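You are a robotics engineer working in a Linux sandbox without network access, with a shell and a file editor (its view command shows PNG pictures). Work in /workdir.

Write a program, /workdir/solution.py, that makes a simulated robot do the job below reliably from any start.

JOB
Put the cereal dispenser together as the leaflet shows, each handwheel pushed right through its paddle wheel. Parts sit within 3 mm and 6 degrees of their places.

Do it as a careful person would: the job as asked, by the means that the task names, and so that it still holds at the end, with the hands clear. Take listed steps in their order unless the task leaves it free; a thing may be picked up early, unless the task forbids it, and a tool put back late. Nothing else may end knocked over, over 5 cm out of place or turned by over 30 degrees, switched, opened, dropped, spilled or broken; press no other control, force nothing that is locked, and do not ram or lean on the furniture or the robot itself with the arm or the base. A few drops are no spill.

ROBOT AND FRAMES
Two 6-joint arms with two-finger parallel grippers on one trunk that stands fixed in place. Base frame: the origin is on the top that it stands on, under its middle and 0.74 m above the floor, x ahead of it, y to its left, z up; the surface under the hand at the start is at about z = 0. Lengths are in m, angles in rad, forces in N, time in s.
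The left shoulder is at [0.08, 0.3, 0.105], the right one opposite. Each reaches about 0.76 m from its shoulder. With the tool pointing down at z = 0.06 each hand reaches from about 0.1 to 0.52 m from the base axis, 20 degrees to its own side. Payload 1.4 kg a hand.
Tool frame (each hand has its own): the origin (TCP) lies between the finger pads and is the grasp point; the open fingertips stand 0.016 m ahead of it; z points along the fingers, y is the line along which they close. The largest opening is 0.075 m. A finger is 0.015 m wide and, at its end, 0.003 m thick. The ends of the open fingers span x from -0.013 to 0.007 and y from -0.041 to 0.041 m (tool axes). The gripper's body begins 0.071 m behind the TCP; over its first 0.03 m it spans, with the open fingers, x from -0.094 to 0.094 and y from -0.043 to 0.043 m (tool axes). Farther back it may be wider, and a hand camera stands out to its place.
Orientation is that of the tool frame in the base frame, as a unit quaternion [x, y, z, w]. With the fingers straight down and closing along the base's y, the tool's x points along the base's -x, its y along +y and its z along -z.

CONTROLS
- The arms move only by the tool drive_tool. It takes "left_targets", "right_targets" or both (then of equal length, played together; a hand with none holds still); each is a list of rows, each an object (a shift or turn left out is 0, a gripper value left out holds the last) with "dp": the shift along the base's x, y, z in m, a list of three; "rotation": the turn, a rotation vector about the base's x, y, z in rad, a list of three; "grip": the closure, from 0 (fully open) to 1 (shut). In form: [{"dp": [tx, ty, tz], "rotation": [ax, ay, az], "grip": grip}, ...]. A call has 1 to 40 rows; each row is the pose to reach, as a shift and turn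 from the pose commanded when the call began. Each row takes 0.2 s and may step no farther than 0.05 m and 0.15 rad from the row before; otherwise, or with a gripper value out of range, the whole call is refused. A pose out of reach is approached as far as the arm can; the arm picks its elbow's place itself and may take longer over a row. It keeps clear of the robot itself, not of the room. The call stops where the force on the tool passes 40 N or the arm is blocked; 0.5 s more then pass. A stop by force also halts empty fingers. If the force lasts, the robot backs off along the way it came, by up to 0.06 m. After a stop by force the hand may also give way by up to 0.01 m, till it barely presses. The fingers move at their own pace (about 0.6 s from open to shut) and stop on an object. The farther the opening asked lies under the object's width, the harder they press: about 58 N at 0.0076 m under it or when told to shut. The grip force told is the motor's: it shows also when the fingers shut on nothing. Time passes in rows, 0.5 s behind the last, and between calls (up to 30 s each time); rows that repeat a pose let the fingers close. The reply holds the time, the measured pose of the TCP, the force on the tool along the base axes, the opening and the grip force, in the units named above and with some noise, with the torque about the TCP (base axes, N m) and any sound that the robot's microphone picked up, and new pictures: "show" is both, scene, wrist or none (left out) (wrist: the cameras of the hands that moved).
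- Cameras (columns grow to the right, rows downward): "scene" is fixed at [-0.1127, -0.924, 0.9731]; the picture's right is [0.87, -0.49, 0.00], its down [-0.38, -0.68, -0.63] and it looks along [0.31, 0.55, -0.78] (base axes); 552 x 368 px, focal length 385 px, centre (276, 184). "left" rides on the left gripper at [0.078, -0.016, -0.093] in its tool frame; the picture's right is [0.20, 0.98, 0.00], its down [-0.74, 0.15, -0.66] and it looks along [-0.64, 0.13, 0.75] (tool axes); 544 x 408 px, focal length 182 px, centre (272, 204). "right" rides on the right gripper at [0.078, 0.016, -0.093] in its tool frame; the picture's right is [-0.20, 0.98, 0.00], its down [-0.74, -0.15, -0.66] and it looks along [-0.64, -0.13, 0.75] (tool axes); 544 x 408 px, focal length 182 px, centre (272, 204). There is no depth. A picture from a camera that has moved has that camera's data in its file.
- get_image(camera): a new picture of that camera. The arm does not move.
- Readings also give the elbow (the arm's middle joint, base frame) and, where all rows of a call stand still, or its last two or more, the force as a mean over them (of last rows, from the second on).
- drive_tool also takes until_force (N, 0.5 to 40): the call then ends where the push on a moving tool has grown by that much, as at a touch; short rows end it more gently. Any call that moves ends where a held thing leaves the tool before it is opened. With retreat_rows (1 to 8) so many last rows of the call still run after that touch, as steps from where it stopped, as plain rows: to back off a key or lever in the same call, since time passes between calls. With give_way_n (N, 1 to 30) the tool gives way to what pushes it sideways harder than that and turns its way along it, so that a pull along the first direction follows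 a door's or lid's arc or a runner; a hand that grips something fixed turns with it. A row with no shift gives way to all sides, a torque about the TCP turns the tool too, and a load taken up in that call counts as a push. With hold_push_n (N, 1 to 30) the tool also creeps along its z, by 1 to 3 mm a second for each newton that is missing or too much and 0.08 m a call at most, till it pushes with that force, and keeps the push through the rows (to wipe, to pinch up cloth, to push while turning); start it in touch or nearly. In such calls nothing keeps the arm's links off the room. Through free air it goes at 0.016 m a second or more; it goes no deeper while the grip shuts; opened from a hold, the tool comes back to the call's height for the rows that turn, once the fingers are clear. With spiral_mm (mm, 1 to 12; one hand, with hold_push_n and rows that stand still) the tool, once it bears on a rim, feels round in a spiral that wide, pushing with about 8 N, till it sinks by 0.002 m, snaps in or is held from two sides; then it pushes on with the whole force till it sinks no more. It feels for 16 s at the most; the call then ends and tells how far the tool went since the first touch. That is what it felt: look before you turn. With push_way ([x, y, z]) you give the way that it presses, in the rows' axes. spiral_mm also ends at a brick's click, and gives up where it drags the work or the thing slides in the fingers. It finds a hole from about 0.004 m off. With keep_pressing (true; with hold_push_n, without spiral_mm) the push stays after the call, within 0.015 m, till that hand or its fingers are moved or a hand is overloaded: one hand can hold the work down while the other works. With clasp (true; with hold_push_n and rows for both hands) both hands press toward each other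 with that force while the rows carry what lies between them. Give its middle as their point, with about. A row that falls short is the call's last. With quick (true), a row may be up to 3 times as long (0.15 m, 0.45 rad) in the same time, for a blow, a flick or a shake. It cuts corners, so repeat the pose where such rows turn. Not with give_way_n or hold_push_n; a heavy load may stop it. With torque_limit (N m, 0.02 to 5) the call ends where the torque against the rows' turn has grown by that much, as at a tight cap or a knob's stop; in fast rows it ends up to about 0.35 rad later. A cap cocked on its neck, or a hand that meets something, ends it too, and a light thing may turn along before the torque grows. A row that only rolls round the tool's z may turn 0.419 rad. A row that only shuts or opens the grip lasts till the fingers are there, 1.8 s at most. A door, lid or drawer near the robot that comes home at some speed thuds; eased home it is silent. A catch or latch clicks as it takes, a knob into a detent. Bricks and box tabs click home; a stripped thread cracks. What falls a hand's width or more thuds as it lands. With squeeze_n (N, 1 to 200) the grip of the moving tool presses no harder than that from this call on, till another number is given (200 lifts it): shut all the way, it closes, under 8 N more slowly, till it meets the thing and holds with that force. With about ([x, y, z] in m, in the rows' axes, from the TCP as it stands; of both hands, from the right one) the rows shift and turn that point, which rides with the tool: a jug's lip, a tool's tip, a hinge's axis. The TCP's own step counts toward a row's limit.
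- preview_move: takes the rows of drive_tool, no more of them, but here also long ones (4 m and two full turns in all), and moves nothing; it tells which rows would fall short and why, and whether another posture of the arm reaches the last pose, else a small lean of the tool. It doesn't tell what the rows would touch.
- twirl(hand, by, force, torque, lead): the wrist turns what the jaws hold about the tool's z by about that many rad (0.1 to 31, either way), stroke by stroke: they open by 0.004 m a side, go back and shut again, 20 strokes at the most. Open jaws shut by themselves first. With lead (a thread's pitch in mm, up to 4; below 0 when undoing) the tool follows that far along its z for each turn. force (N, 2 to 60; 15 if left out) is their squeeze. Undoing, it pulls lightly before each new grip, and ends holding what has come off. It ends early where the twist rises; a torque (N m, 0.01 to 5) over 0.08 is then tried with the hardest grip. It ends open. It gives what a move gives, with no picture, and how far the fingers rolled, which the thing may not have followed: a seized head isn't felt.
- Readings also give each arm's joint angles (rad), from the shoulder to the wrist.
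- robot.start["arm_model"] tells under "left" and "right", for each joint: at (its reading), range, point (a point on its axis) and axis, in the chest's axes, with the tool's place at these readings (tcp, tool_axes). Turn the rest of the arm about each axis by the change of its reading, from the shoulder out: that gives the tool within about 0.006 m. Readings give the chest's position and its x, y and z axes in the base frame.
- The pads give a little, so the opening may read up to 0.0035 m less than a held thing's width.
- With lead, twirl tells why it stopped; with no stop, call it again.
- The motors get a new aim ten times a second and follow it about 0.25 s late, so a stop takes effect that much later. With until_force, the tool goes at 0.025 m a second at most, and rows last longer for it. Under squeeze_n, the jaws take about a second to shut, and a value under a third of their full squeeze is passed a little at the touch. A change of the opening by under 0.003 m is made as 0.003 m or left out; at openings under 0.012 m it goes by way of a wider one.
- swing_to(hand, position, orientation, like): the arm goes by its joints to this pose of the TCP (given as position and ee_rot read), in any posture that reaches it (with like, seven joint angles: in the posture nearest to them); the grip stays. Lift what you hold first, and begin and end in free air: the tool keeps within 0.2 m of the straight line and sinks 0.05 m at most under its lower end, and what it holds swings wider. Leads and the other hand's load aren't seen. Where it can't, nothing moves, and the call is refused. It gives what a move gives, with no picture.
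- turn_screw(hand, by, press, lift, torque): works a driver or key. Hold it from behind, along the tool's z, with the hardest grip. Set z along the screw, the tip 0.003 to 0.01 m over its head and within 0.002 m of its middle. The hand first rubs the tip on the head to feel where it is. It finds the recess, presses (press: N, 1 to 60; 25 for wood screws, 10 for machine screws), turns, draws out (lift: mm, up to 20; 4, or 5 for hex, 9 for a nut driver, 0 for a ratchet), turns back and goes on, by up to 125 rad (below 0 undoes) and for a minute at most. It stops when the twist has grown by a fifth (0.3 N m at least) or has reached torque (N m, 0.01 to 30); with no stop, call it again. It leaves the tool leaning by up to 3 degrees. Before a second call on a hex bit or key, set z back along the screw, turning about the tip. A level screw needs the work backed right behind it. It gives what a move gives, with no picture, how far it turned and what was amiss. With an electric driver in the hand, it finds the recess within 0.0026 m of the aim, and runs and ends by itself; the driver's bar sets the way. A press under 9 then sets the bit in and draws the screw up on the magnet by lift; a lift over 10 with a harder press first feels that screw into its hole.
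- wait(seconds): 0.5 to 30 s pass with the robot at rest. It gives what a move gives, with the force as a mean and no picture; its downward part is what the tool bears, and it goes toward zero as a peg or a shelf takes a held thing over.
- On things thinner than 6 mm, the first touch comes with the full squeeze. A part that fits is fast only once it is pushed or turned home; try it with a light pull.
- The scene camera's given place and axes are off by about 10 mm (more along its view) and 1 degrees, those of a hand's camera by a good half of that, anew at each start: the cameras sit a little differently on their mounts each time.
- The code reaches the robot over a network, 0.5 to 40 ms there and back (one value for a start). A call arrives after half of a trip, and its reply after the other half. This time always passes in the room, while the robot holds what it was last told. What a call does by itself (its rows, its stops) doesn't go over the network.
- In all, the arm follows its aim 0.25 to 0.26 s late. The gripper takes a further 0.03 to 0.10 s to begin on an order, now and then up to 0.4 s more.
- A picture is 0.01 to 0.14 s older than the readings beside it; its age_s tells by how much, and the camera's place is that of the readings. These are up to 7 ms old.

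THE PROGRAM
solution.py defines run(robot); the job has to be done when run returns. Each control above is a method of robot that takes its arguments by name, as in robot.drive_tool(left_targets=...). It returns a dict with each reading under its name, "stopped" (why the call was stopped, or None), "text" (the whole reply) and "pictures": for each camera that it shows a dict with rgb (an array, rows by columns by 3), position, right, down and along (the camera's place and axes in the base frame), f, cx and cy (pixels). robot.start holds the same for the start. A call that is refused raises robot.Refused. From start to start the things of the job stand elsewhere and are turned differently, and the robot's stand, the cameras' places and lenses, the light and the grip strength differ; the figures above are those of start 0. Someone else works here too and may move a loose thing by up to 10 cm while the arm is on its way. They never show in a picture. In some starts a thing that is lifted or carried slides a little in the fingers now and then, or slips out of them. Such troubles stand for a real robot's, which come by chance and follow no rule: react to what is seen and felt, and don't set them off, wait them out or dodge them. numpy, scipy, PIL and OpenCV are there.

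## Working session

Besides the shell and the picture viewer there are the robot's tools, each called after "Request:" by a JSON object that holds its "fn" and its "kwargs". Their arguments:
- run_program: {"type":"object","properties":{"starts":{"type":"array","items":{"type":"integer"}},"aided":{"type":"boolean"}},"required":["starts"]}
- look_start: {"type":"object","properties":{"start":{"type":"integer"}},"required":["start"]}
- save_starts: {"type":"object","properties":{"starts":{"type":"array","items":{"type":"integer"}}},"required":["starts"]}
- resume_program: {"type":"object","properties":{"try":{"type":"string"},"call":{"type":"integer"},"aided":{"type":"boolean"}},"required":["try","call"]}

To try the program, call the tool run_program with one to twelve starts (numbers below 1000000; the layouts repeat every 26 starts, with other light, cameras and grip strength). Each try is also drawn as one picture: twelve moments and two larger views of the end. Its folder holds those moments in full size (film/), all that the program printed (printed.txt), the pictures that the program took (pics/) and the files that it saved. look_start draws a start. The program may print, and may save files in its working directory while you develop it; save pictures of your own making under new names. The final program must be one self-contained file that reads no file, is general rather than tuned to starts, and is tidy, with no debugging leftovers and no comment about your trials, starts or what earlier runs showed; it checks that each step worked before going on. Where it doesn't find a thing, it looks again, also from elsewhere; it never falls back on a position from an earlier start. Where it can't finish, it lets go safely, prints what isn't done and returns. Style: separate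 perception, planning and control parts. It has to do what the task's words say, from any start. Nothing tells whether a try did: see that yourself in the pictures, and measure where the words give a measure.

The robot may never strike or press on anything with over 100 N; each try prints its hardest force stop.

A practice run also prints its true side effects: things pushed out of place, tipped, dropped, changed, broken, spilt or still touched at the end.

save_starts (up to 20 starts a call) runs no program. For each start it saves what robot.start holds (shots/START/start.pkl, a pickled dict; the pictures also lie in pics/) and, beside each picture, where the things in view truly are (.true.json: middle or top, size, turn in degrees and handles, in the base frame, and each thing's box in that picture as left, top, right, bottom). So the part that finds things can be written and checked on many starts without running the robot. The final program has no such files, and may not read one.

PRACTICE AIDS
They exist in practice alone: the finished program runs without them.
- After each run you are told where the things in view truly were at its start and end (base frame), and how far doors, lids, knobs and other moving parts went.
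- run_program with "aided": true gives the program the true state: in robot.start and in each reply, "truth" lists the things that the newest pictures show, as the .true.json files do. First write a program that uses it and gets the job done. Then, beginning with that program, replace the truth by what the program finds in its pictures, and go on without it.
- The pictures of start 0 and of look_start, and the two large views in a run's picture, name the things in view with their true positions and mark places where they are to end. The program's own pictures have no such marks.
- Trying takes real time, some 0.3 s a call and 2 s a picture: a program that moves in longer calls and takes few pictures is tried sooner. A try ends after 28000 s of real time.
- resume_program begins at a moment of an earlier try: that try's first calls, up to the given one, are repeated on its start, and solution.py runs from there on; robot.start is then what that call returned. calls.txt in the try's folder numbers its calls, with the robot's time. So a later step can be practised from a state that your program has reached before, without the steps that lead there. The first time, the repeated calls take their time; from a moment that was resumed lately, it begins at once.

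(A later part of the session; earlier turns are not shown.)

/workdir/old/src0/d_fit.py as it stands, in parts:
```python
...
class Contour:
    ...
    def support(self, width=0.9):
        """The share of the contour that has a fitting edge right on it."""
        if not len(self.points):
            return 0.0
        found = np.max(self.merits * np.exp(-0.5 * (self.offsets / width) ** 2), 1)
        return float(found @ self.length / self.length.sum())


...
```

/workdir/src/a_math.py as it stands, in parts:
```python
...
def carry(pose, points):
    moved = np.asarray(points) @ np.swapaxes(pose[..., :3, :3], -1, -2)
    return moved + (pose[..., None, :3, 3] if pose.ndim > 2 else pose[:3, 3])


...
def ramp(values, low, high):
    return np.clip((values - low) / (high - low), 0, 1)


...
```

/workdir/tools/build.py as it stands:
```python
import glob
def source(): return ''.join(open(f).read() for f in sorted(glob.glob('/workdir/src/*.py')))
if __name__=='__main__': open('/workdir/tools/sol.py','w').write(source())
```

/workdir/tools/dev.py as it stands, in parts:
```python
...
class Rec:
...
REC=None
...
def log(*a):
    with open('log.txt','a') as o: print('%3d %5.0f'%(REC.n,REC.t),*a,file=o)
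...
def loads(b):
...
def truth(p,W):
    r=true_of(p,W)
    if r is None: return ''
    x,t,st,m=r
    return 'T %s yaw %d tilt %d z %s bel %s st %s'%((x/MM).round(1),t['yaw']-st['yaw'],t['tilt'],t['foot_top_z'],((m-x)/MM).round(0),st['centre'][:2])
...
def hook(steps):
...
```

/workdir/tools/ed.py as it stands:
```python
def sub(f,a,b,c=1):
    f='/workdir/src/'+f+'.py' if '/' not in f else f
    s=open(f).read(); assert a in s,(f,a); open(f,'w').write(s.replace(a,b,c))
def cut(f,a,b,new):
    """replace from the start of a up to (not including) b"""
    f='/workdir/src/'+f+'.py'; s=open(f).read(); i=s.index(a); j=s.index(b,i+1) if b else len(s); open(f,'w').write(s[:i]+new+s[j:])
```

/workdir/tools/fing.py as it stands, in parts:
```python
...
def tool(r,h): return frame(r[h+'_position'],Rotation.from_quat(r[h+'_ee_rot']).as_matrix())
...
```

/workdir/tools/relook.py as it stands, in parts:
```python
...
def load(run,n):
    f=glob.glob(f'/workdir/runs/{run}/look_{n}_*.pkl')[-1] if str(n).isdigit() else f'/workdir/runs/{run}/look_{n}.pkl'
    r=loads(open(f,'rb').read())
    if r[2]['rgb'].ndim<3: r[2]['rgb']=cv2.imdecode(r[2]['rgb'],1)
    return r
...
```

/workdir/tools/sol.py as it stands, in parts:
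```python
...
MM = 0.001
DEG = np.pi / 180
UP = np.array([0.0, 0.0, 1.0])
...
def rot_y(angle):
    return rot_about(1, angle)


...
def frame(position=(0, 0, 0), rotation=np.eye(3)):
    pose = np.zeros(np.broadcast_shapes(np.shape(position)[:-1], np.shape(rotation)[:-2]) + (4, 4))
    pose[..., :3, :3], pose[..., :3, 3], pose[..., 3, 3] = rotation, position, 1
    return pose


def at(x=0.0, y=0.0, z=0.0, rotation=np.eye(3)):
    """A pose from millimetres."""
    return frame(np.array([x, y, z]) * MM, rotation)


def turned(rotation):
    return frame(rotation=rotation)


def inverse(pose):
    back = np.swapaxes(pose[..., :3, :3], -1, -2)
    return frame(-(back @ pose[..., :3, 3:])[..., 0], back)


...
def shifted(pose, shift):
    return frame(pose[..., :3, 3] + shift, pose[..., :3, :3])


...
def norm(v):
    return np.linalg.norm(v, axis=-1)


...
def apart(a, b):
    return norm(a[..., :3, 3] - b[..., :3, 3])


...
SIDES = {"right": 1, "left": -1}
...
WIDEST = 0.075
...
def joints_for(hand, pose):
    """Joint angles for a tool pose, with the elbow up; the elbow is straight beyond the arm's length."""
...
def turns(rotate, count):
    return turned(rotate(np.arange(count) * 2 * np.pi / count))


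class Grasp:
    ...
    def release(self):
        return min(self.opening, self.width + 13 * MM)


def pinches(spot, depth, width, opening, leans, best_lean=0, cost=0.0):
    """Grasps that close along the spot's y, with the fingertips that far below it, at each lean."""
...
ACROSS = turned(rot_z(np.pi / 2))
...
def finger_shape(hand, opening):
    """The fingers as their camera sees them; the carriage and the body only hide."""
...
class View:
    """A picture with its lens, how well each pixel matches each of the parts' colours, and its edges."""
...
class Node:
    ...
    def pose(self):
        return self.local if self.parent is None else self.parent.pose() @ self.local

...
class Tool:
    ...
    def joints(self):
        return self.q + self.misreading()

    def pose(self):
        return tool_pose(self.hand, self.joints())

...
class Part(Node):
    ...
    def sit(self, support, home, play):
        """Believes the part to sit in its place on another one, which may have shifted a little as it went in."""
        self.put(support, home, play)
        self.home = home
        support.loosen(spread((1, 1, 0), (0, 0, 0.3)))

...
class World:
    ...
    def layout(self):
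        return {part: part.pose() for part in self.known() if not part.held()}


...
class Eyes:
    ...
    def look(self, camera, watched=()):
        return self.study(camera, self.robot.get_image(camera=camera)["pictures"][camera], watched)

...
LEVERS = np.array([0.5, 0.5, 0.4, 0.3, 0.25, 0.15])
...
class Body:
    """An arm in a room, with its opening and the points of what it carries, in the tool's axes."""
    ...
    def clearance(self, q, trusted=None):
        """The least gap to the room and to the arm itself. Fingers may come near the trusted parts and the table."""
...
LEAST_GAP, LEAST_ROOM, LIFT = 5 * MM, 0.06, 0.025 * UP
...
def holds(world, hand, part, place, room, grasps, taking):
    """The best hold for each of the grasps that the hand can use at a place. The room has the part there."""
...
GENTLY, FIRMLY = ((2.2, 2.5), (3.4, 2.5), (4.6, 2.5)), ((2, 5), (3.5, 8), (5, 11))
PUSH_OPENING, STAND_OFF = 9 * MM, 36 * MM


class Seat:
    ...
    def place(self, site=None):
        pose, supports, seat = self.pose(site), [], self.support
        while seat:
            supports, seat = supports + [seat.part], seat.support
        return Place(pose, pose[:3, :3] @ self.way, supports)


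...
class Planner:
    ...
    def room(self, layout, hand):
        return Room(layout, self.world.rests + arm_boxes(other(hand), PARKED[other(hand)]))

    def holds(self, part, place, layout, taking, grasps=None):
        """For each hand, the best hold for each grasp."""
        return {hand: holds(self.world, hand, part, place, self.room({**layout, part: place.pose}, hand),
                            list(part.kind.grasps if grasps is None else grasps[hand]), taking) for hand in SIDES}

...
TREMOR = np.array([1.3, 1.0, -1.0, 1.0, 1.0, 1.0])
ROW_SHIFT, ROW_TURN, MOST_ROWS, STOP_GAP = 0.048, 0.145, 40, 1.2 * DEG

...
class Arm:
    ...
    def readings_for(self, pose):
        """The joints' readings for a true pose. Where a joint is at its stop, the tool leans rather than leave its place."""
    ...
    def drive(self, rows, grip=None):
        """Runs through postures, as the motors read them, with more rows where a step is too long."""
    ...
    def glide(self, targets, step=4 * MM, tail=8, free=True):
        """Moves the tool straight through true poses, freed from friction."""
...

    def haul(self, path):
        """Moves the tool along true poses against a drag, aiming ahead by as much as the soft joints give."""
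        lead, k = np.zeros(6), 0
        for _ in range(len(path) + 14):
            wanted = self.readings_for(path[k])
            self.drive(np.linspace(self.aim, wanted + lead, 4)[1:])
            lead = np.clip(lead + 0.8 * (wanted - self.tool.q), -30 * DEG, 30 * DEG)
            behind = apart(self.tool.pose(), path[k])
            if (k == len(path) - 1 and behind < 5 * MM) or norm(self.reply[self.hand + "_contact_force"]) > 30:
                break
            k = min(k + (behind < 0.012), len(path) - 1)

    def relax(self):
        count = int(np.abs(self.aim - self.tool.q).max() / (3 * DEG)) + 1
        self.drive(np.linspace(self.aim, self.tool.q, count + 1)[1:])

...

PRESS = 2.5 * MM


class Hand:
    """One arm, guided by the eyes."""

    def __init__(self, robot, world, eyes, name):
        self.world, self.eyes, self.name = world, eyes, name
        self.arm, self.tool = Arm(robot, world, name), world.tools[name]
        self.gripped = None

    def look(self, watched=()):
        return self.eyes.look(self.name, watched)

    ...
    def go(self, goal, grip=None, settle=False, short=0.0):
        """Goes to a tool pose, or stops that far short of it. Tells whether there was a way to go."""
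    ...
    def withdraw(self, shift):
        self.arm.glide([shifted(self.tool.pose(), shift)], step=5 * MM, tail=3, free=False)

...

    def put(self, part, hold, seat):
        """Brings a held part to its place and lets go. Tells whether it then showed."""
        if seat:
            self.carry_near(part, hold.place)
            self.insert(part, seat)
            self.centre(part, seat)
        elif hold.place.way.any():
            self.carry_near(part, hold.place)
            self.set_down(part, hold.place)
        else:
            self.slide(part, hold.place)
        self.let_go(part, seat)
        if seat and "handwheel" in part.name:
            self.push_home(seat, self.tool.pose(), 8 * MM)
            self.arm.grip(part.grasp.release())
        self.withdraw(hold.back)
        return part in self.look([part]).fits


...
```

```bash
cd /workdir; cat tools/ed.py; sed -n 262,282p src/k_plan.py; ls runs/060_start325/cp_* runs/060_start321/cp_* runs/060_start323/cp_* runs/058_start309/cp_* | tr '\n' ' '; grep -E "DONE tray" runs/05[0-9]*/log.txt | grep -v " 26\. *\]" | cut -c1-190
```

```text
def sub(f,a,b,c=1):
    f='/workdir/src/'+f+'.py' if '/' not in f else f
    s=open(f).read(); assert a in s,(f,a); open(f,'w').write(s.replace(a,b,c))
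def cut(f,a,b,new):
    """replace from the start of a up to (not including) b"""
    f='/workdir/src/'+f+'.py'; s=open(f).read(); i=s.index(a); j=s.index(b,i+1) if b else len(s); open(f,'w').write(s[:i]+new+s[j:])
    def pushes(self, seat):
        """The hands and tool poses with which a seated handwheel can be pushed, the best first."""
        layout, outward, ranked = self.world.layout(), seat.direction(), []
        tools = seat.pose() @ at(0, KNOB_FACE + 5) @ turned(Rotation.random(3000, np.random.default_rng(0)).as_matrix()) @ at(z=-10)
        tools = tools[(tools[:, :3, 2] @ outward < 0) & (tools[:, 2, 2] < -0.1)]
        for hand, tool in self.world.tools.items():
            body = Body(tool, self.room({p: pose for p, pose in layout.items() if p is not seat.part}, hand), PUSH_OPENING)
            touches = touching(hand, seat, tools)
            q = joints_for(hand, np.stack([shifted(touches, gap * outward) for gap in (0, STAND_OFF / 2, STAND_OFF)]))
            spare, gap = body.spare(q).min(0), body.clearance(q.reshape(-1, 6), seat.place().supports).reshape(3, -1).min(0)
            costs = 2 * ramp(spare, 0.25, LEAST_ROOM) ** 2 + 3 * ramp(gap, 0.025, LEAST_GAP) ** 2 + tools[:, :3, 2] @ outward + 0.05 * q[0, :, 5] ** 2
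            ranked += [(costs[k], body, q[2, k], touches[k]) for k in np.flatnonzero((spare > LEAST_ROOM) & (gap > LEAST_GAP))]
        for _, body, front, touch in sorted(ranked, key=lambda entry: entry[0])[:8]:
            if Route(body, PARKED[body.hand], front).find(rounds=1) is not None:
                yield body.hand, touch

    def direct(self, part, goal, layout, seat=None):
        if part.held():
            takes = self.present_hold(part)
            puts = self.holds(part, goal, layout, False, takes)
            return [Move(part, takes[hand][grasp], put, seat) for hand in SIDES for grasp, put in puts[hand].items()]
runs/058_start309/cp_120.pkl runs/058_start309/cp_139.pkl runs/058_start309/cp_168.pkl runs/058_start309/cp_17.pkl runs/058_start309/cp_194.pkl runs/058_start309/cp_220.pkl runs/058_start309/cp_236.pkl runs/058_start309/cp_260.pkl runs/058_start309/cp_287.pkl runs/058_start309/cp_321.pkl runs/058_start309/cp_342.pkl runs/058_start309/cp_36.pkl runs/058_start309/cp_372.pkl runs/058_start309/cp_387.pkl runs/058_start309/cp_420.pkl runs/058_start309/cp_458.pkl runs/058_start309/cp_492.pkl runs/058_start309/cp_504.pkl runs/058_start309/cp_537.pkl runs/058_start309/cp_55.pkl runs/058_start309/cp_85.pkl runs/060_start321/cp_120.pkl runs/060_start321/cp_136.pkl runs/060_start321/cp_17.pkl runs/060_start321/cp_172.pkl runs/060_start321/cp_221.pkl runs/060_start321/cp_260.pkl runs/060_start321/cp_318.pkl runs/060_start321/cp_36.pkl runs/060_start321/cp_365.pkl runs/060_start321/cp_406.pkl runs/060_start321/cp_73.pkl runs/060_start323/cp_100.pkl runs/060_start323/cp_120.pkl runs/060_start323/cp_140.pkl runs/060_start323/cp_17.pkl runs/060_start323/cp_177.pkl runs/060_start323/cp_204.pkl runs/060_start323/cp_210.pkl runs/060_start323/cp_231.pkl runs/060_start323/cp_257.pkl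 runs/060_start323/cp_287.pkl runs/060_start323/cp_305.pkl runs/060_start323/cp_328.pkl runs/060_start323/cp_357.pkl runs/060_start323/cp_36.pkl runs/060_start323/cp_383.pkl runs/060_start323/cp_415.pkl runs/060_start323/cp_416.pkl runs/060_start323/cp_427.pkl runs/060_start323/cp_436.pkl runs/060_start323/cp_55.pkl runs/060_start323/cp_78.pkl runs/060_start325/cp_111.pkl runs/060_start325/cp_175.pkl runs/060_start325/cp_237.pkl runs/060_start325/cp_270.pkl runs/060_start325/cp_296.pkl runs/060_start325/cp_324.pkl runs/060_start325/cp_352.pkl runs/060_start325/cp_368.pkl runs/060_start325/cp_394.pkl runs/060_start325/cp_422.pkl runs/060_start325/cp_499.pkl runs/060_start325/cp_524.pkl runs/060_start325/cp_56.pkl runs/060_start325/cp_560.pkl runs/060_start325/cp_596.pkl runs/060_start325/cp_628.pkl runs/060_start325/cp_661.pkl runs/060_start325/cp_674.pkl runs/060_start325/cp_728.pkl runs/058_start309/log.txt:120   228   DONE tray [-0.   0.6 -0.2 -0.   0.5 -0.3] T [-1.   0.1 29. ] yaw 180 tilt 4 z [0.016, 0.041] bel [ 1.  0. -3.] st [0.286, -0.182]
```

```bash
cd /workdir; cat > /tmp/e.py <<'EOF'
exec(open('/workdir/tools/ed.py').read())
cut('m_control','    def haul(self, path):','    def relax(self):','''    def haul(self, path):
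        """Moves the tool along true poses against a drag, aiming ahead by what the soft joints give, and lifting a little."""
        lead, rise, k = np.zeros(6), 0.0, 0
        for _ in range(len(path) + 18):
            self.drive(np.linspace(self.aim, self.readings_for(shifted(path[k], rise * UP)) + lead, 4)[1:])
            force, behind = self.reply[self.hand + "_contact_force"], apart(self.tool.pose(), path[k])
            lead = np.clip(lead + 0.8 * (self.readings_for(path[k]) - self.tool.q), -30 * DEG, 30 * DEG)
            rise += 0.6 * MM * (force[2] + LIGHTENING)
            if (k == len(path) - 1 and behind < 5 * MM) or norm(force) > 30:
                break
            k = min(k + (behind < 0.012), len(path) - 1)

''')
sub('m_control','ROW_SHIFT, ROW_TURN, MOST_ROWS, STOP_GAP = 0.048, 0.145, 40, 1.2 * DEG','ROW_SHIFT, ROW_TURN, MOST_ROWS, STOP_GAP, LIGHTENING = 0.048, 0.145, 40, 1.2 * DEG, 3.0')
sub('k_plan','    def direct(self, part, goal','''    def touch_floor(self, seat):
        """The handiest way to bring the fingers just over the floor of a seated tray, or None."""
        grasps = [g for turn in turns(rot_z, 4)[:2] for g in pinches(at(z=7) @ turn, 0, 0, 20, range(-30, 31, 10))]
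        found = self.holds(seat.part, seat.place(), self.world.layout(), False, dict.fromkeys(SIDES, grasps))
        way = lambda hold: np.abs(joints_for(hold.hand, hold.tool) - self.world.tools[hold.hand].joints()) @ LEVERS
        return min((hold for hand in SIDES for hold in found[hand].values()), key=lambda hold: hold.cost + 3 * way(hold), default=None)

    def direct(self, part, goal''')
sub('n_handle','    def put(self, part, hold, seat):','''    def bed_in(self, seat, touch):
        """Presses on a tray's floor and drags it to and fro, so that an edge that lies on a rail drops in."""
        self.go(shifted(touch.tool, touch.back), touch.grasp.release(), settle=True)
        self.arm.glide([shifted(touch.tool, seat.pose()[:3, :3] @ drag * MM) for drag in DRAGS], step=2.5 * MM, tail=1, free=False)
        self.withdraw(touch.back + 4 * MM * UP)
        seat.part.sit(seat.support.part, seat.local, seat.play)

    def put(self, part, hold, seat):''')
sub('n_handle','PRESS = 2.5 * MM\n','''PRESS = 2.5 * MM
DRAGS = [(x, y, -9) for x, y in ((0, 0), (0, 9), (0, -9), (0, 0), (9, 0), (-9, 0), (0, 0), (0, 7), (0, -7), (0, 0))]
''')
EOF
python3 /tmp/e.py; python3 tools/build.py
cat > tools/bed.py <<'EOF'
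exec(open('/workdir/tools/dev.py').read())
def bed(robot,run,call):
    global REC
    hook(99); REC=Rec(robot,call)
    job=loads(open(min(glob.glob('/workdir/runs/%s*/cp_%d.pkl'%(run,call)),key=len),'rb').read())
    job.eyes.views={h:View(pickle.load(open('/workdir/shots/0/start.pkl','rb'))['pictures'][h]) for h in SIDES}
    seat=job.planner.seats[0]; seat.part.sit(seat.support.part,seat.local,seat.play); seat.part.known=True
    def show(tag):
        r=REC.get_image(camera='scene'); print(tag,truth(seat.part,job.world))
    show('before')
    touch=job.planner.touch_floor(seat); h=job.hands[touch.hand]; print(touch.hand,touch.cost,joints_for(touch.hand,touch.tool)/DEG//1)
    if os.path.exists('/workdir/tools/stepwise'):
        h.go(shifted(touch.tool, touch.back), touch.grasp.release(), settle=True)
        for d in DRAGS:
            h.arm.glide([shifted(touch.tool, seat.pose()[:3, :3] @ d * MM)], step=2.5 * MM, tail=1, free=False)
            show('%s tool %s F %s'%(d,((inverse(seat.pose())@h.tool.pose()-inverse(seat.pose())@touch.tool)[:3,3]/MM).round(1),h.arm.reply[h.name+'_contact_force']))
        h.withdraw(touch.back + 4 * MM * UP)
    else: h.bed_in(seat,touch)
    h.look([seat.part]); show('after')
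EOF
touch tools/stepwise
cat > solution.py <<'EOF'
exec(open('/workdir/tools/bed.py').read())
def run(robot): bed(robot,'058_start309',120)
EOF
```

```text
(no output)
```

Request:
{"fn": "resume_program", "kwargs": {"try": "058_start309", "call": 120, "aided": true}}

```text
start 309: the program ran to its end; ended at 259 s after 25 calls; force stops 0; side effects: none; picture: runs/061_start309/film.png
truly, at the start (base frame, m): dispenser stand middle [0.205, -0.201, 0.065], turned -84.0 degrees; crumb tray middle [0.374, -0.677, 0.01], turned 12.0 degrees; dispenser bridge middle [0.28, 0.289, 0.006], turned -10.0 degrees; dispenser chute middle [0.236, 0.001, 0.033], turned -78.0 degrees; paddle wheel middle [0.149, -0.006, 0.019], turned -72.0 degrees; orange handwheel middle [0.217, 0.162, 0.017], turned -90.0 degrees; cereal hopper middle [0.369, -0.091, 0.065], turned -86.0 degrees; orange hopper lid middle [0.386, 0.044, 0.016], turned -117.0 degrees; dispenser chute middle [0.159, -0.402, 0.033], turned -91.0 degrees; paddle wheel middle [0.22, -0.494, 0.019], turned -113.0 degrees; green handwheel middle [0.217, -0.562, 0.017], turned -90.0 degrees; cereal hopper middle [0.371, -0.298, 0.065], turned -102.0 degrees; green hopper lid middle [0.352, -0.45, 0.016], turned -93.0 degrees; dispenser leaflet middle [0.583, 0.108, 0.133], turned -88.0 degrees
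truly, at the end (base frame, m): dispenser stand middle [0.286, -0.182, 0.065], turned -83.0 degrees; crumb tray middle [0.288, -0.182, 0.029], turned 97.0 degrees; dispenser bridge middle [0.28, 0.289, 0.006], turned -10.0 degrees; dispenser chute middle [0.236, 0.001, 0.033], turned -78.0 degrees; paddle wheel middle [0.149, -0.006, 0.019], turned -72.0 degrees; orange handwheel middle [0.217, 0.162, 0.017], turned -90.0 degrees; cereal hopper middle [0.094, -0.676, 0.065], turned 180.0 degrees; orange hopper lid middle [0.386, 0.044, 0.016], turned -117.0 degrees; dispenser chute middle [0.159, -0.402, 0.033], turned -91.0 degrees; paddle wheel middle [0.22, -0.494, 0.019], turned -113.0 degrees; green handwheel middle [0.217, -0.562, 0.017], turned -90.0 degrees; cereal hopper middle [0.094, -0.516, 0.065], turned 158.0 degrees; green hopper lid middle [0.352, -0.45, 0.016], turned -93.0 degrees; dispenser leaflet middle [0.583, 0.108, 0.133], turned -88.0 degrees
before T [-1.   0.1 29. ] yaw 180 tilt 4 z [0.016, 0.041] bel [ 1. -0. -3.] st [0.286, -0.182]
right 0.609096775472348 [ 34.   4. 119.  55.  90. -62.]
(0, 0, -9) tool [-0.7  2.4  0.2] F [1.4, 3.4, 5.5] T [-1.   0.1 29. ] yaw 180 tilt 4 z [0.016, 0.041] bel [ 1. -0. -3.] st [0.286, -0.182]
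(0, 9, -9) tool [0.6 4.2 0.6] F [-4.6, -2.3, 4.5] T [-0.9  1.1 29. ] yaw 180 tilt 4 z [0.016, 0.041] bel [ 1. -1. -3.] st [0.286, -0.182]
(0, -9, -9) tool [-2.3  0.5 -0.1] F [-2.4, -2.0, 2.0] T [-0.9  1.1 29. ] yaw 180 tilt 4 z [0.016, 0.041] bel [ 1. -1. -3.] st [0.286, -0.182]
(0, 0, -9) tool [-1.8  2.   0.2] F [1.2, 1.7, 5.7] T [-0.9  1.1 29. ] yaw 180 tilt 4 z [0.016, 0.041] bel [ 1. -1. -3.] st [0.286, -0.182]
(9, 0, -9) tool [2.6 3.3 0.3] F [1.1, 4.4, 6.3] T [ 1.2  1.9 29. ] yaw 180 tilt 4 z [0.016, 0.041] bel [-1. -2. -3.] st [0.286, -0.182]
(-9, 0, -9) tool [-2.4  1.5 -0.1] F [-3.4, -5.2, 3.1] T [ 0.2  2.  29. ] yaw 180 tilt 4 z [0.016, 0.041] bel [-0. -2. -3.] st [0.286, -0.182]
(0, 0, -9) tool [-0.3  2.7  0. ] F [1.3, 2.3, 5.1] T [ 0.2  2.  29. ] yaw 180 tilt 4 z [0.016, 0.041] bel [-0. -2. -3.] st [0.286, -0.182]
(0, 7, -9) tool [-0.   3.7 -0.1] F [1.7, 3.3, 6.5] T [ 0.2  2.  29. ] yaw 180 tilt 4 z [0.016, 0.041] bel [-0. -2. -3.] st [0.286, -0.182]
(0, -7, -9) tool [-0.8  1.1 -0.3] F [3.8, 3.7, 4.8] T [ 0.2  2.  29. ] yaw 180 tilt 4 z [0.016, 0.041] bel [-0. -2. -3.] st [0.286, -0.182]
(0, 0, -9) tool [-0.3  2.  -0.2] F [2.5, 3.9, 6.2] T [ 0.2  2.  29. ] yaw 180 tilt 4 z [0.016, 0.041] bel [-0. -2. -3.] st [0.286, -0.182]
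after T [ 0.2  2.  29. ] yaw 180 tilt 4 z [0.016, 0.041] bel [ 1.  1. -2.] st [0.286, -0.182]
```

```bash
cd /workdir; cat > /tmp/e.py <<'EOF'
exec(open('/workdir/tools/ed.py').read())
cut('k_plan','    def touch_floor(self, seat):','    def direct(self, part, goal','''    def rounds(self, seat):
        """The hands and tool paths with which open fingers push a tray's walls in turn from inside, the best first."""
        layout, ranked = self.world.layout(), []
        grasps = [g for turn in turns(rot_z, 2) for g in pinches(at(z=20) @ ACROSS @ turn, 10, 0, 0, range(-40, 41, 10))]
        for hand, tool in self.world.tools.items():
            body = Body(tool, self.room({p: pose for p, pose in layout.items() if p is not seat.part}, hand), WIDEST)
            corners = finger_shape(hand, WIDEST).triangles
            for grasp in grasps:
                fingers = carry(grasp.pose, np.linspace(corners, np.roll(corners, 1, 1), 30).reshape(-1, 3))
                inside = fingers[fingers[:, 2] < 20 * MM] * [1, 1, 0]
                reach = np.array([97.6 + OVERREACH, 37.5 + OVERREACH, 30]) * MM - np.ptp(inside, axis=0) / 2
                path = seat.pose() @ shifted(grasp.pose, ROUND * reach - (inside.max(0) + inside.min(0)) / 2)
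                q = joints_for(hand, path)
                spare, gap = body.spare(q).min(), body.clearance(q, seat.place().supports).min()
                if spare > LEAST_ROOM and gap > LEAST_GAP / 2:
                    cost = grasp.cost + 2 * ramp(spare, 0.25, LEAST_ROOM) ** 2 + 3 * ramp(gap, 0.012, 0) ** 2
                    ranked.append((cost + 2 * np.abs(q[0] - tool.joints()) @ LEVERS, hand, path))
        return [(hand, path) for _, hand, path in sorted(ranked, key=lambda entry: entry[0])]

''')
sub('k_plan','PUSH_OPENING, STAND_OFF = 9 * MM, 36 * MM\n','''PUSH_OPENING, STAND_OFF, OVERREACH = 9 * MM, 36 * MM, 6
ROUND = np.array([(0, 0, 1), (0, 0, 0), (0, 1, 0), (0, -1, 0), (0, 0, 0), (1, 0, 0), (-1, 0, 0), (0, 0, 0),
                  (0, 1, 0), (0, -1, 0), (0, 0, 0), (0, 0, 1)])
''')
cut('n_handle','    def bed_in(self, seat, touch):','    def put(self, part, hold, seat):','''    def bed_in(self, seat, path):
        """Pushes a tray toward each of its rails in turn, so that an edge that lies on top of one drops in."""
        self.go(path[0], WIDEST, settle=True)
        self.look([seat.part])
        for leg in np.split(path[1:], [1, 2, 3, 5, 6, 8, 9]):
            self.arm.glide(leg, step=5 * MM, tail=2, free=False)
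        seat.part.sit(seat.support.part, seat.local, seat.play)

''')
cut('n_handle','DRAGS = ','\n\nclass Hand','')
s=open('/workdir/tools/bed.py').read()
i=s.index('    touch=job'); 
s=s[:i]+'''    hand,path=job.planner.rounds(seat)[0]; h=job.hands[hand]; print(hand,joints_for(hand,path[0])/DEG//1)
    if os.path.exists('/workdir/tools/stepwise'):
        h.go(path[0], WIDEST, settle=True); h.look()
        for d,p in zip(ROUND[1:],path[1:]):
            h.arm.glide([p], step=5 * MM, tail=2, free=False)
            show('%s err %s F %s'%(d,((inverse(seat.pose())@h.tool.pose()-inverse(seat.pose())@p)[:3,3]/MM).round(1),h.arm.reply[h.name+'_contact_force']))
    else: h.bed_in(seat,path)
    h.look([seat.part]); show('after')
'''
open('/workdir/tools/bed.py','w').write(s)
EOF
python3 /tmp/e.py; python3 tools/build.py; grep -n -A12 "^def shifted" src/a_math.py; cat > /tmp/t.py <<'EOF'
exec(open('/workdir/tools/dev.py').read())
import re
for d in sorted(glob.glob('/workdir/runs/060_*')+glob.glob('/workdir/runs/058_*')):
    m=[l for l in open(d+'/log.txt') if 'DONE tray' in l and '[' in l.split('T [')[0]]
    if not m: continue
    n=int(m[-1].split()[0]); job=loads(open(d+'/cp_%d.pkl'%n,'rb').read()); t=time.time()
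    r=job.planner.rounds(job.planner.seats[0])
    print(d[-12:],n,len(r),(r[0][0],joints_for(r[0][0],r[0][1][0])/DEG//1) if r else '', '%.1fs'%(time.time()-t))
EOF
python3 /tmp/t.py
```

```text
86:def shifted(pose, shift):
87-    return frame(pose[..., :3, 3] + shift, pose[..., :3, :3])
88-
89-
90-def blend(start, end, share):
91-    return nudged(start, share * offset(start, end))
92-
93-
94-def skew(v):
95-    return np.array([[0, -v[2], v[1]], [v[2], 0, -v[0]], [-v[1], v[0], 0]])
96-
97-
98-def adjoint(pose):
058_start271 146 0  0.1s
058_start303 104 0  0.1s
058_start304 139 0  0.1s
058_start305 100 0  0.1s
058_start306 127 0  0.1s
058_start307 157 0  0.1s
058_start309 120 0  0.1s
058_start310 139 0  0.1s
058_start311 73 0  0.1s
058_start312 169 0  0.1s
058_start313 99 0  0.1s
058_start314 106 1 ('left', array([ 74.,  44.,  70.,  61., 129., -97.])) 0.1s
060_start305 154 1 ('left', array([  73.,   41.,   76.,   50.,  128., -108.])) 0.1s
060_start309 124 0  0.1s
060_start315 94 0  0.1s
060_start317 167 0  0.1s
060_start318 80 0  0.1s
060_start319 122 0  0.1s
060_start320 126 0  0.1s
060_start322 125 1 ('right', array([-1., 27., 95., 87., 89.,  1.])) 0.1s
060_start323 204 0  0.1s
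060_start324 116 0  0.1s
060_start325 270 0  0.1s
```

Request:
{"fn": "resume_program", "kwargs": {"try": "058_start309", "call": 120, "aided": true}}

```text
start 309: the program crashed; ended at 228 s after 1 calls; force stops 0; side effects: none; picture: runs/062_start309/film.png
truly, at the start (base frame, m): dispenser stand middle [0.205, -0.201, 0.065], turned -84.0 degrees; crumb tray middle [0.374, -0.677, 0.01], turned 12.0 degrees; dispenser bridge middle [0.28, 0.289, 0.006], turned -10.0 degrees; dispenser chute middle [0.236, 0.001, 0.033], turned -78.0 degrees; paddle wheel middle [0.149, -0.006, 0.019], turned -72.0 degrees; orange handwheel middle [0.217, 0.162, 0.017], turned -90.0 degrees; cereal hopper middle [0.369, -0.091, 0.065], turned -86.0 degrees; orange hopper lid middle [0.386, 0.044, 0.016], turned -117.0 degrees; dispenser chute middle [0.159, -0.402, 0.033], turned -91.0 degrees; paddle wheel middle [0.22, -0.494, 0.019], turned -113.0 degrees; green handwheel middle [0.217, -0.562, 0.017], turned -90.0 degrees; cereal hopper middle [0.371, -0.298, 0.065], turned -102.0 degrees; green hopper lid middle [0.352, -0.45, 0.016], turned -93.0 degrees; dispenser leaflet middle [0.583, 0.108, 0.133], turned -88.0 degrees
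truly, at the end (base frame, m): dispenser stand middle [0.286, -0.182, 0.065], turned -83.0 degrees; crumb tray middle [0.286, -0.181, 0.029], turned 97.0 degrees; dispenser bridge middle [0.28, 0.289, 0.006], turned -10.0 degrees; dispenser chute middle [0.236, 0.001, 0.033], turned -78.0 degrees; paddle wheel middle [0.149, -0.006, 0.019], turned -72.0 degrees; orange handwheel middle [0.217, 0.162, 0.017], turned -90.0 degrees; cereal hopper middle [0.094, -0.676, 0.065], turned 180.0 degrees; orange hopper lid middle [0.386, 0.044, 0.016], turned -117.0 degrees; dispenser chute middle [0.159, -0.402, 0.033], turned -91.0 degrees; paddle wheel middle [0.22, -0.494, 0.019], turned -113.0 degrees; green handwheel middle [0.217, -0.562, 0.017], turned -90.0 degrees; cereal hopper middle [0.094, -0.516, 0.065], turned 158.0 degrees; green hopper lid middle [0.352, -0.45, 0.016], turned -93.0 degrees; dispenser leaflet middle [0.583, 0.108, 0.133], turned -88.0 degrees
before T [-1.   0.1 29. ] yaw 180 tilt 4 z [0.016, 0.041] bel [ 1. -0. -3.] st [0.286, -0.182]
Traceback (most recent call last):
  File "solution.py", line 2, in run
    def run(robot): bed(robot,'058_start309',120)
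                    ~~~^^^^^^^^^^^^^^^^^^^^^^^^^^
  File "<string>", line 11, in bed
IndexError: list index out of range
```

```bash
cd /workdir; cat > /tmp/e.py <<'EOF'
exec(open('/workdir/tools/ed.py').read())
sub('k_plan','''        for hand, tool in self.world.tools.items():
            body = Body(tool, self.room({p: pose for p, pose in layout.items() if p is not seat.part}, hand), WIDEST)
''','''        ends = frame((ROUND * [100, 0, 0] + [0, 0, 15]) * MM)
        leaning = seat.pose() @ ends @ turned(rot_y(-14 * DEG * ROUND[:, 0])) @ inverse(ends)
        for hand, tool in self.world.tools.items():
            body = Body(tool, self.room({p: pose for p, pose in layout.items() if p is not seat.part}, hand), WIDEST)
''')
sub('k_plan','path = seat.pose() @ shifted(grasp.pose, ROUND','path = leaning @ shifted(grasp.pose, ROUND')
sub('k_plan','''ROUND = np.array([(0, 0, 1), (0, 0, 0), (0, 1, 0), (0, -1, 0), (0, 0, 0), (1, 0, 0), (-1, 0, 0), (0, 0, 0),
                  (0, 1, 0), (0, -1, 0), (0, 0, 0), (0, 0, 1)])''','''ROUND = np.array([(0, 0, 1), (0, 0, 0), (0, 1, 0), (0, -1, 0), (0, 0, 0), (1, 0, 0), (0, 0, 0), (-1, 0, 0), (0, 0, 0),
                  (0, 1, 0), (0, -1, 0), (0, 0, 0), (0, 0, 1)])''')
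EOF
python3 /tmp/e.py; python3 tools/build.py; python3 /tmp/t.py
```

```text
058_start271 146 5 ('right', array([ 23.,   7., 108.,  63.,  89.,  18.])) 0.1s
058_start303 104 6 ('right', array([-2., 18., 98., 73., 88.,  6.])) 0.1s
058_start304 139 3 ('right', array([ 20., -14., 127.,  47.,  98.,  25.])) 0.1s
058_start305 100 7 ('right', array([23., 19., 96., 73., 85., 25.])) 0.1s
058_start306 127 5 ('right', array([12., 21., 93., 74., 87., 14.])) 0.1s
058_start307 157 4 ('right', array([ 22.,  -4., 119.,  54.,  92.,  14.])) 0.1s
058_start309 120 5 ('right', array([ 22.,  15., 101.,  72.,  87.,  15.])) 0.1s
058_start310 139 5 ('right', array([ 19.,  14., 102.,  72.,  86.,  17.])) 0.1s
058_start311 73 4 ('right', array([  0.,  15., 101.,  72.,  90.,  -4.])) 0.1s
058_start312 169 6 ('right', array([ 14.,  15., 101.,  72.,  87.,  13.])) 0.1s
058_start313 99 6 ('right', array([ 31.,   9., 106.,  64.,  89.,  21.])) 0.1s
058_start314 106 8 ('right', array([34., 18., 98., 72., 85., 23.])) 0.1s
060_start305 154 11 ('right', array([ 33.,  10., 105.,  64.,  89.,  30.])) 0.1s
060_start309 124 5 ('right', array([ 23.,  16., 100.,  73.,  87.,  12.])) 0.1s
060_start315 94 5 ('right', array([ 28.,  14., 103.,  72.,  86.,  18.])) 0.1s
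060_start317 167 5 ('right', array([-2., 17., 99., 73., 91., -8.])) 0.1s
060_start318 80 6 ('right', array([  4.,   9., 105.,  64.,  89.,   9.])) 0.1s
060_start319 122 6 ('right', array([ 21.,  12., 104.,  71.,  86.,  22.])) 0.1s
060_start320 126 6 ('right', array([18., 17., 99., 73., 88., 10.])) 0.1s
060_start322 125 3 ('right', array([ -1.,  10., 107.,  71.,  89.,   1.])) 0.1s
060_start323 204 3 ('right', array([ 22.,   1., 117.,  69.,  86.,  22.])) 0.1s
060_start324 116 6 ('right', array([ 14.,  16., 100.,  73.,  88.,  10.])) 0.1s
060_start325 270 6 ('right', array([18., 19., 97., 73., 87., 13.])) 0.1s
```

Request:
{"fn": "resume_program", "kwargs": {"try": "058_start309", "call": 120, "aided": true}}

```text
start 309: the program ran to its end; ended at 294 s after 29 calls; force stops 0; side effects: none; picture: runs/063_start309/film.png
truly, at the start (base frame, m): dispenser stand middle [0.205, -0.201, 0.065], turned -84.0 degrees; crumb tray middle [0.374, -0.677, 0.01], turned 12.0 degrees; dispenser bridge middle [0.28, 0.289, 0.006], turned -10.0 degrees; dispenser chute middle [0.236, 0.001, 0.033], turned -78.0 degrees; paddle wheel middle [0.149, -0.006, 0.019], turned -72.0 degrees; orange handwheel middle [0.217, 0.162, 0.017], turned -90.0 degrees; cereal hopper middle [0.369, -0.091, 0.065], turned -86.0 degrees; orange hopper lid middle [0.386, 0.044, 0.016], turned -117.0 degrees; dispenser chute middle [0.159, -0.402, 0.033], turned -91.0 degrees; paddle wheel middle [0.22, -0.494, 0.019], turned -113.0 degrees; green handwheel middle [0.217, -0.562, 0.017], turned -90.0 degrees; cereal hopper middle [0.371, -0.298, 0.065], turned -102.0 degrees; green hopper lid middle [0.352, -0.45, 0.016], turned -93.0 degrees; dispenser leaflet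 middle [0.583, 0.108, 0.133], turned -88.0 degrees
truly, at the end (base frame, m): dispenser stand middle [0.286, -0.182, 0.065], turned -83.0 degrees; crumb tray middle [0.285, -0.182, 0.026], turned 97.0 degrees; dispenser bridge middle [0.28, 0.289, 0.006], turned -10.0 degrees; dispenser chute middle [0.236, 0.001, 0.033], turned -78.0 degrees; paddle wheel middle [0.149, -0.006, 0.019], turned -72.0 degrees; orange handwheel middle [0.217, 0.162, 0.017], turned -90.0 degrees; cereal hopper middle [0.094, -0.676, 0.065], turned 180.0 degrees; orange hopper lid middle [0.386, 0.044, 0.016], turned -117.0 degrees; dispenser chute middle [0.159, -0.402, 0.033], turned -91.0 degrees; paddle wheel middle [0.22, -0.494, 0.019], turned -113.0 degrees; green handwheel middle [0.217, -0.562, 0.017], turned -90.0 degrees; cereal hopper middle [0.094, -0.516, 0.065], turned 158.0 degrees; green hopper lid middle [0.352, -0.45, 0.016], turned -93.0 degrees; dispenser leaflet middle [0.583, 0.108, 0.133], turned -88.0 degrees
before T [-1.   0.1 29. ] yaw 180 tilt 4 z [0.016, 0.041] bel [ 1. -0. -3.] st [0.286, -0.182]
right [ 22.  15. 101.  72.  87.  15.]
[0 0 0] err [-0.7  0.7  1.6] F [0.9, 1.6, -1.2] T [-1.   0.1 29. ] yaw 180 tilt 4 z [0.016, 0.041] bel [ 1.  0. -1.] st [0.286, -0.182]
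[0 1 0] err [-1.  -1.9  6.4] F [0.6, 0.1, 1.6] T [-0.6  3.1 29. ] yaw 180 tilt 4 z [0.016, 0.041] bel [ 0. -3. -1.] st [0.286, -0.182]
[ 0 -1  0] err [-1.8  4.3  0.1] F [0.1, -0.3, -0.9] T [ 0.9 -1.1 26. ] yaw 180 tilt 0 z [0.016, 0.036] bel [-1.  2.  2.] st [0.286, -0.182]
[0 0 0] err [-1.  -0.3  2. ] F [-2.0, -0.9, 0.5] T [ 0.9 -1.1 26. ] yaw 180 tilt 0 z [0.016, 0.036] bel [-1.  2.  2.] st [0.286, -0.182]
[1 0 0] err [-17.4  -0.5   9.6] F [-1.4, 2.3, 5.7] T [ 0.9 -1.1 26. ] yaw 180 tilt 0 z [0.016, 0.036] bel [-1.  2.  2.] st [0.286, -0.182]
[0 0 0] err [-0.7  0.8 -0.1] F [-1.3, -0.3, -1.3] T [ 0.9 -1.1 26. ] yaw 180 tilt 0 z [0.016, 0.036] bel [-1.  2.  2.] st [0.286, -0.182]
[-1  0  0] err [17.6 -1.3  9.6] F [0.3, -4.3, 7.5] T [-1.1 -0.9 26. ] yaw 180 tilt 0 z [0.016, 0.036] bel [1. 1. 2.] st [0.286, -0.182]
[0 0 0] err [-2.1  0.7  0.3] F [0.2, -0.2, -0.5] T [-1.1 -0.9 26. ] yaw 180 tilt 0 z [0.016, 0.036] bel [1. 1. 2.] st [0.286, -0.182]
[0 1 0] err [-1.7 -0.3  5.7] F [-1.9, 0.1, 0.3] T [ 0.1  1.  26. ] yaw 180 tilt 0 z [0.016, 0.036] bel [-1. -1.  2.] st [0.286, -0.182]
[ 0 -1  0] err [-1.4  3.6  0.1] F [0.0, -0.9, -1.5] T [-0.1 -1.  26. ] yaw 180 tilt 0 z [0.016, 0.036] bel [-0.  1.  2.] st [0.286, -0.182]
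[0 0 0] err [-1.5  0.9  2. ] F [2.2, 1.2, -0.3] T [-0.1 -1.  26. ] yaw 180 tilt 0 z [0.016, 0.036] bel [-0.  1.  2.] st [0.286, -0.182]
[0 0 1] err [-1.3  0.8  1.2] F [1.0, 0.8, 0.3] T [-0.1 -1.  26. ] yaw 180 tilt 0 z [0.016, 0.036] bel [-0.  1.  2.] st [0.286, -0.182]
after T [-0.1 -1.  26. ] yaw 180 tilt 0 z [0.016, 0.036] bel [-0.  0. -0.] st [0.286, -0.182]
```

```bash
cd /workdir; cat > /tmp/e.py <<'EOF'
exec(open('/workdir/tools/ed.py').read())
cut('k_plan','    def rounds(self, seat):','    def direct(self, part, goal','''    def rounds(self, seat):
        """The hands and tool paths with which nearly shut fingers push a tray's walls from inside, the best first."""
        layout, ranked = {p: pose for p, pose in self.world.layout().items() if p is not seat.part}, []
        grasps = [g for turn in turns(rot_z, 2) for g in pinches(at(z=20) @ ACROSS @ turn, 11, 0, 0, range(-40, 41, 10))]
        ends = frame((ROUND * [103, 0, 0] + [0, 0, 13]) * MM)
        leaning = seat.pose() @ ends @ turned(rot_y(-24 * DEG * ROUND[:, 0])) @ inverse(ends)
        for hand, tool in self.world.tools.items():
            body, corners = Body(tool, self.room(layout, hand), PUSH_OPENING), finger_shape(hand, PUSH_OPENING).triangles
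            for grasp in grasps:
                fingers = carry(grasp.pose, np.linspace(corners, np.roll(corners, 1, 1), 30).reshape(-1, 3))
                inside = fingers[fingers[:, 2] < 20 * MM] * [1, 1, 0]
                path = leaning @ shifted(grasp.pose, ROUND * (ROUND_SIZE - np.ptp(inside, axis=0) / 2) - (inside.max(0) + inside.min(0)) / 2)
                q = joints_for(hand, path)
                spare, gap = body.spare(q).min(), body.clearance(q, seat.place().supports).min()
                if spare > LEAST_ROOM and gap > LEAST_GAP / 2:
                    cost = grasp.cost + 2 * ramp(spare, 0.25, LEAST_ROOM) ** 2 + 3 * ramp(gap, 0.012, 0) ** 2
                    ranked.append((cost + 2 * np.abs(q[0] - tool.joints()) @ LEVERS, hand, path))
        return [(hand, path) for _, hand, path in sorted(ranked, key=lambda entry: entry[0])]

''')
sub('k_plan','PUSH_OPENING, STAND_OFF, OVERREACH = 9 * MM, 36 * MM, 6\n','PUSH_OPENING, STAND_OFF, ROUND_SIZE = 9 * MM, 36 * MM, np.array([103.5, 43.5, 30]) * MM\n')
cut('n_handle','    def bed_in(self, seat, path):','    def put(self, part, hold, seat):','''    def bed_in(self, seat, path):
        """Pushes a tray toward each of its rails in turn, so that an edge that lies on top of one drops in."""
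        self.go(path[0], PUSH_OPENING, settle=True)
        for pose in path[1:]:
            self.arm.glide([pose], step=7 * MM, tail=3, free=False)
        seat.part.sit(seat.support.part, seat.local, seat.play)

''')
sub('/workdir/tools/bed.py','h.go(path[0], WIDEST, settle=True); h.look()','h.go(path[0], PUSH_OPENING, settle=True)')
sub('/workdir/tools/bed.py','step=5 * MM, tail=2','step=7 * MM, tail=3')
EOF
python3 /tmp/e.py; python3 tools/build.py; python3 /tmp/t.py | cut -c1-80; cat > solution.py <<'EOF'
exec(open('/workdir/tools/bed.py').read())
def run(robot): bed(robot,'060_start321',120)
EOF
```

```text
058_start271 146 6 ('right', array([ 23.,   7., 109.,  63.,  89.,  18.])) 0.1s
058_start303 104 7 ('right', array([ -1.,   8., 107.,  63.,  90.,   7.])) 0.1s
058_start304 139 3 ('right', array([ 20., -14., 128.,  47.,  98.,  25.])) 0.1s
058_start305 100 10 ('right', array([ 26.,  10., 105.,  64.,  90.,  27.])) 0.1s
058_start306 127 6 ('right', array([ 13.,  12., 103.,  64.,  89.,  15.])) 0.1s
058_start307 157 4 ('right', array([ 22.,  -4., 119.,  54.,  92.,  14.])) 0.1s
058_start309 120 6 ('right', array([ 23.,   6., 110.,  63.,  90.,  17.])) 0.1s
058_start310 139 6 ('right', array([ 21.,   5., 110.,  63.,  89.,  19.])) 0.1s
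058_start311 73 5 ('right', array([  0.,   5., 110.,  63.,  89.,  -4.])) 0.1s
058_start312 169 7 ('right', array([ 15.,   6., 110.,  63.,  89.,  15.])) 0.1s
058_start313 99 6 ('right', array([ 31.,   9., 106.,  63.,  89.,  22.])) 0.1s
058_start314 106 5 ('right', array([ 36.,   9., 106.,  63.,  89.,  26.])) 0.1s
060_start305 154 11 ('right', array([ 33.,  10., 105.,  64.,  89.,  30.])) 0.1s
060_start309 124 6 ('right', array([ 25.,   7., 109.,  63.,  89.,  14.])) 0.1s
060_start315 94 5 ('right', array([ 29.,   5., 111.,  63.,  89.,  20.])) 0.1s
060_start317 167 6 ('right', array([ -3.,   8., 108.,  63.,  90.,  -9.])) 0.1s
060_start318 80 7 ('right', array([  4.,   9., 106.,  63.,  89.,   9.])) 0.1s
060_start319 122 7 ('right', array([ 23.,   4., 112.,  63.,  90.,  25.])) 0.1s
060_start320 126 7 ('right', array([ 19.,   8., 108.,  63.,  90.,  11.])) 0.1s
060_start322 125 5 ('right', array([ -1.,  10., 107.,  71.,  89.,   1.])) 0.1s
060_start323 204 4 ('right', array([ 25.,  -8., 123.,  63.,  89.,  26.])) 0.1s
060_start324 116 7 ('right', array([ 15.,   7., 109.,  63.,  90.,  12.])) 0.1s
060_start325 270 7 ('right', array([ 19.,   9., 106.,  64.,  89.,  14.])) 0.1s
```

Request:
{"fn": "resume_program", "kwargs": {"try": "060_start321", "call": 120, "aided": true}}

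```text
start 321: the program ran to its end; ended at 273 s after 28 calls; force stops 0; side effects: none; picture: runs/064_start321/film.png
truly, at the start (base frame, m): dispenser stand middle [0.276, -0.305, 0.065], turned -83.0 degrees; crumb tray middle [0.268, -0.764, 0.01], turned -4.0 degrees; dispenser bridge middle [0.261, 0.179, 0.006], turned -10.0 degrees; dispenser chute middle [0.126, -0.081, 0.033], turned -122.0 degrees; paddle wheel middle [0.243, -0.068, 0.019], turned -78.0 degrees; orange handwheel middle [0.217, 0.062, 0.017], turned -90.0 degrees; cereal hopper middle [0.338, -0.093, 0.065], turned -89.0 degrees; orange hopper lid middle [0.342, 0.032, 0.016], turned -90.0 degrees; dispenser chute middle [0.123, -0.519, 0.033], turned -70.0 degrees; paddle wheel middle [0.129, -0.612, 0.019], turned -95.0 degrees; green handwheel middle [0.217, -0.662, 0.017], turned -90.0 degrees; cereal hopper middle [0.325, -0.515, 0.065], turned -90.0 degrees; green hopper lid middle [0.326, -0.645, 0.016], turned -88.0 degrees; dispenser leaflet middle [0.601, 0.101, 0.133], turned -91.0 degrees; card deck middle [0.585, 0.62, 0.01], turned -83.0 degrees
truly, at the end (base frame, m): dispenser stand middle [0.335, -0.346, 0.065], turned -82.0 degrees; crumb tray middle [0.334, -0.346, 0.026], turned -82.0 degrees; dispenser bridge middle [0.261, 0.179, 0.006], turned -10.0 degrees; dispenser chute middle [0.126, -0.081, 0.033], turned -122.0 degrees; paddle wheel middle [0.243, -0.068, 0.019], turned -78.0 degrees; orange handwheel middle [0.217, 0.062, 0.017], turned -90.0 degrees; cereal hopper middle [0.338, -0.093, 0.065], turned -89.0 degrees; orange hopper lid middle [0.342, 0.032, 0.016], turned -90.0 degrees; dispenser chute middle [0.123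, -0.519, 0.033], turned -70.0 degrees; paddle wheel middle [0.129, -0.612, 0.019], turned -95.0 degrees; green handwheel middle [0.217, -0.662, 0.017], turned -90.0 degrees; cereal hopper middle [0.085, -0.714, 0.065], turned 179.0 degrees; green hopper lid middle [0.326, -0.645, 0.016], turned -88.0 degrees
before T [ 3.1  0.6 29. ] yaw 1 tilt 1 z [0.016, 0.041] bel [-3. -1. -3.] st [0.335, -0.346]
right [ -7.  12. 103.  64.  90. -16.]
[0 0 0] err [ 0.  -1.9  2.8] F [-1.7, 0.0, -0.5] T [ 3.1  0.6 29. ] yaw 1 tilt 1 z [0.016, 0.041] bel [-3. -1. -3.] st [0.335, -0.346]
[0 1 0] err [ 1.7 -0.1  8.3] F [-1.8, 0.2, 2.5] T [ 7.9 -1.1 37. ] yaw 4 tilt 16 z [0.016, 0.059] bel [ -8.   1. -11.] st [0.335, -0.346]
[ 0 -1  0] err [-0.4  2.6  1. ] F [1.9, 0.9, -0.1] T [ 7.9 -8.2 31. ] yaw 4 tilt 0 z [0.021, 0.041] bel [-8.  8. -5.] st [0.335, -0.346]
[0 0 0] err [1.3 0.3 2.6] F [-1.7, -0.7, -0.3] T [ 7.9 -8.2 31. ] yaw 4 tilt 0 z [0.021, 0.041] bel [-8.  8. -5.] st [0.335, -0.346]
[1 0 0] err [-5.5  2.5  7.1] F [-0.3, 1.1, 2.3] T [18.  -8.6 31. ] yaw 3 tilt 0 z [0.021, 0.041] bel [-18.   9.  -5.] st [0.335, -0.346]
[0 0 0] err [4.1 3.4 1.2] F [-0.8, 0.2, -0.1] T [15.  -8.2 31. ] yaw 4 tilt 0 z [0.021, 0.041] bel [-15.   8.  -5.] st [0.335, -0.346]
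[-1  0  0] err [4.9 3.  5.1] F [-1.6, -0.8, 0.7] T [ -1.1 -15.   29. ] yaw 1 tilt 4 z [0.016, 0.042] bel [ 1. 15. -3.] st [0.335, -0.346]
[0 0 0] err [-3.9  0.2  0.2] F [1.3, 0.1, -0.8] T [ -1.1 -15.   29. ] yaw 1 tilt 4 z [0.016, 0.042] bel [ 1. 15. -3.] st [0.335, -0.346]
[0 1 0] err [-0.6 -2.4  3.9] F [-3.2, -0.4, 0.5] T [-0.9  1.1 26. ] yaw 0 tilt 0 z [0.016, 0.036] bel [ 1. -1.  0.] st [0.335, -0.346]
[ 0 -1  0] err [-1.1  4.8  1.1] F [2.2, 1.5, -0.8] T [-0.1 -1.  26. ] yaw 0 tilt 0 z [0.016, 0.036] bel [0. 1. 0.] st [0.335, -0.346]
[0 0 0] err [1.1 1.3 1.9] F [-0.9, -0.1, -0.6] T [-0.1 -1.  26. ] yaw 0 tilt 0 z [0.016, 0.036] bel [0. 1. 0.] st [0.335, -0.346]
[0 0 1] err [ 0.7  2.9 -0.2] F [0.0, 0.4, -1.5] T [-0.1 -1.  26. ] yaw 0 tilt 0 z [0.016, 0.036] bel [0. 1. 0.] st [0.335, -0.346]
after T [-0.1 -1.  26. ] yaw 0 tilt 0 z [0.016, 0.036] bel [ 0.  0. -0.] st [0.335, -0.346]
```

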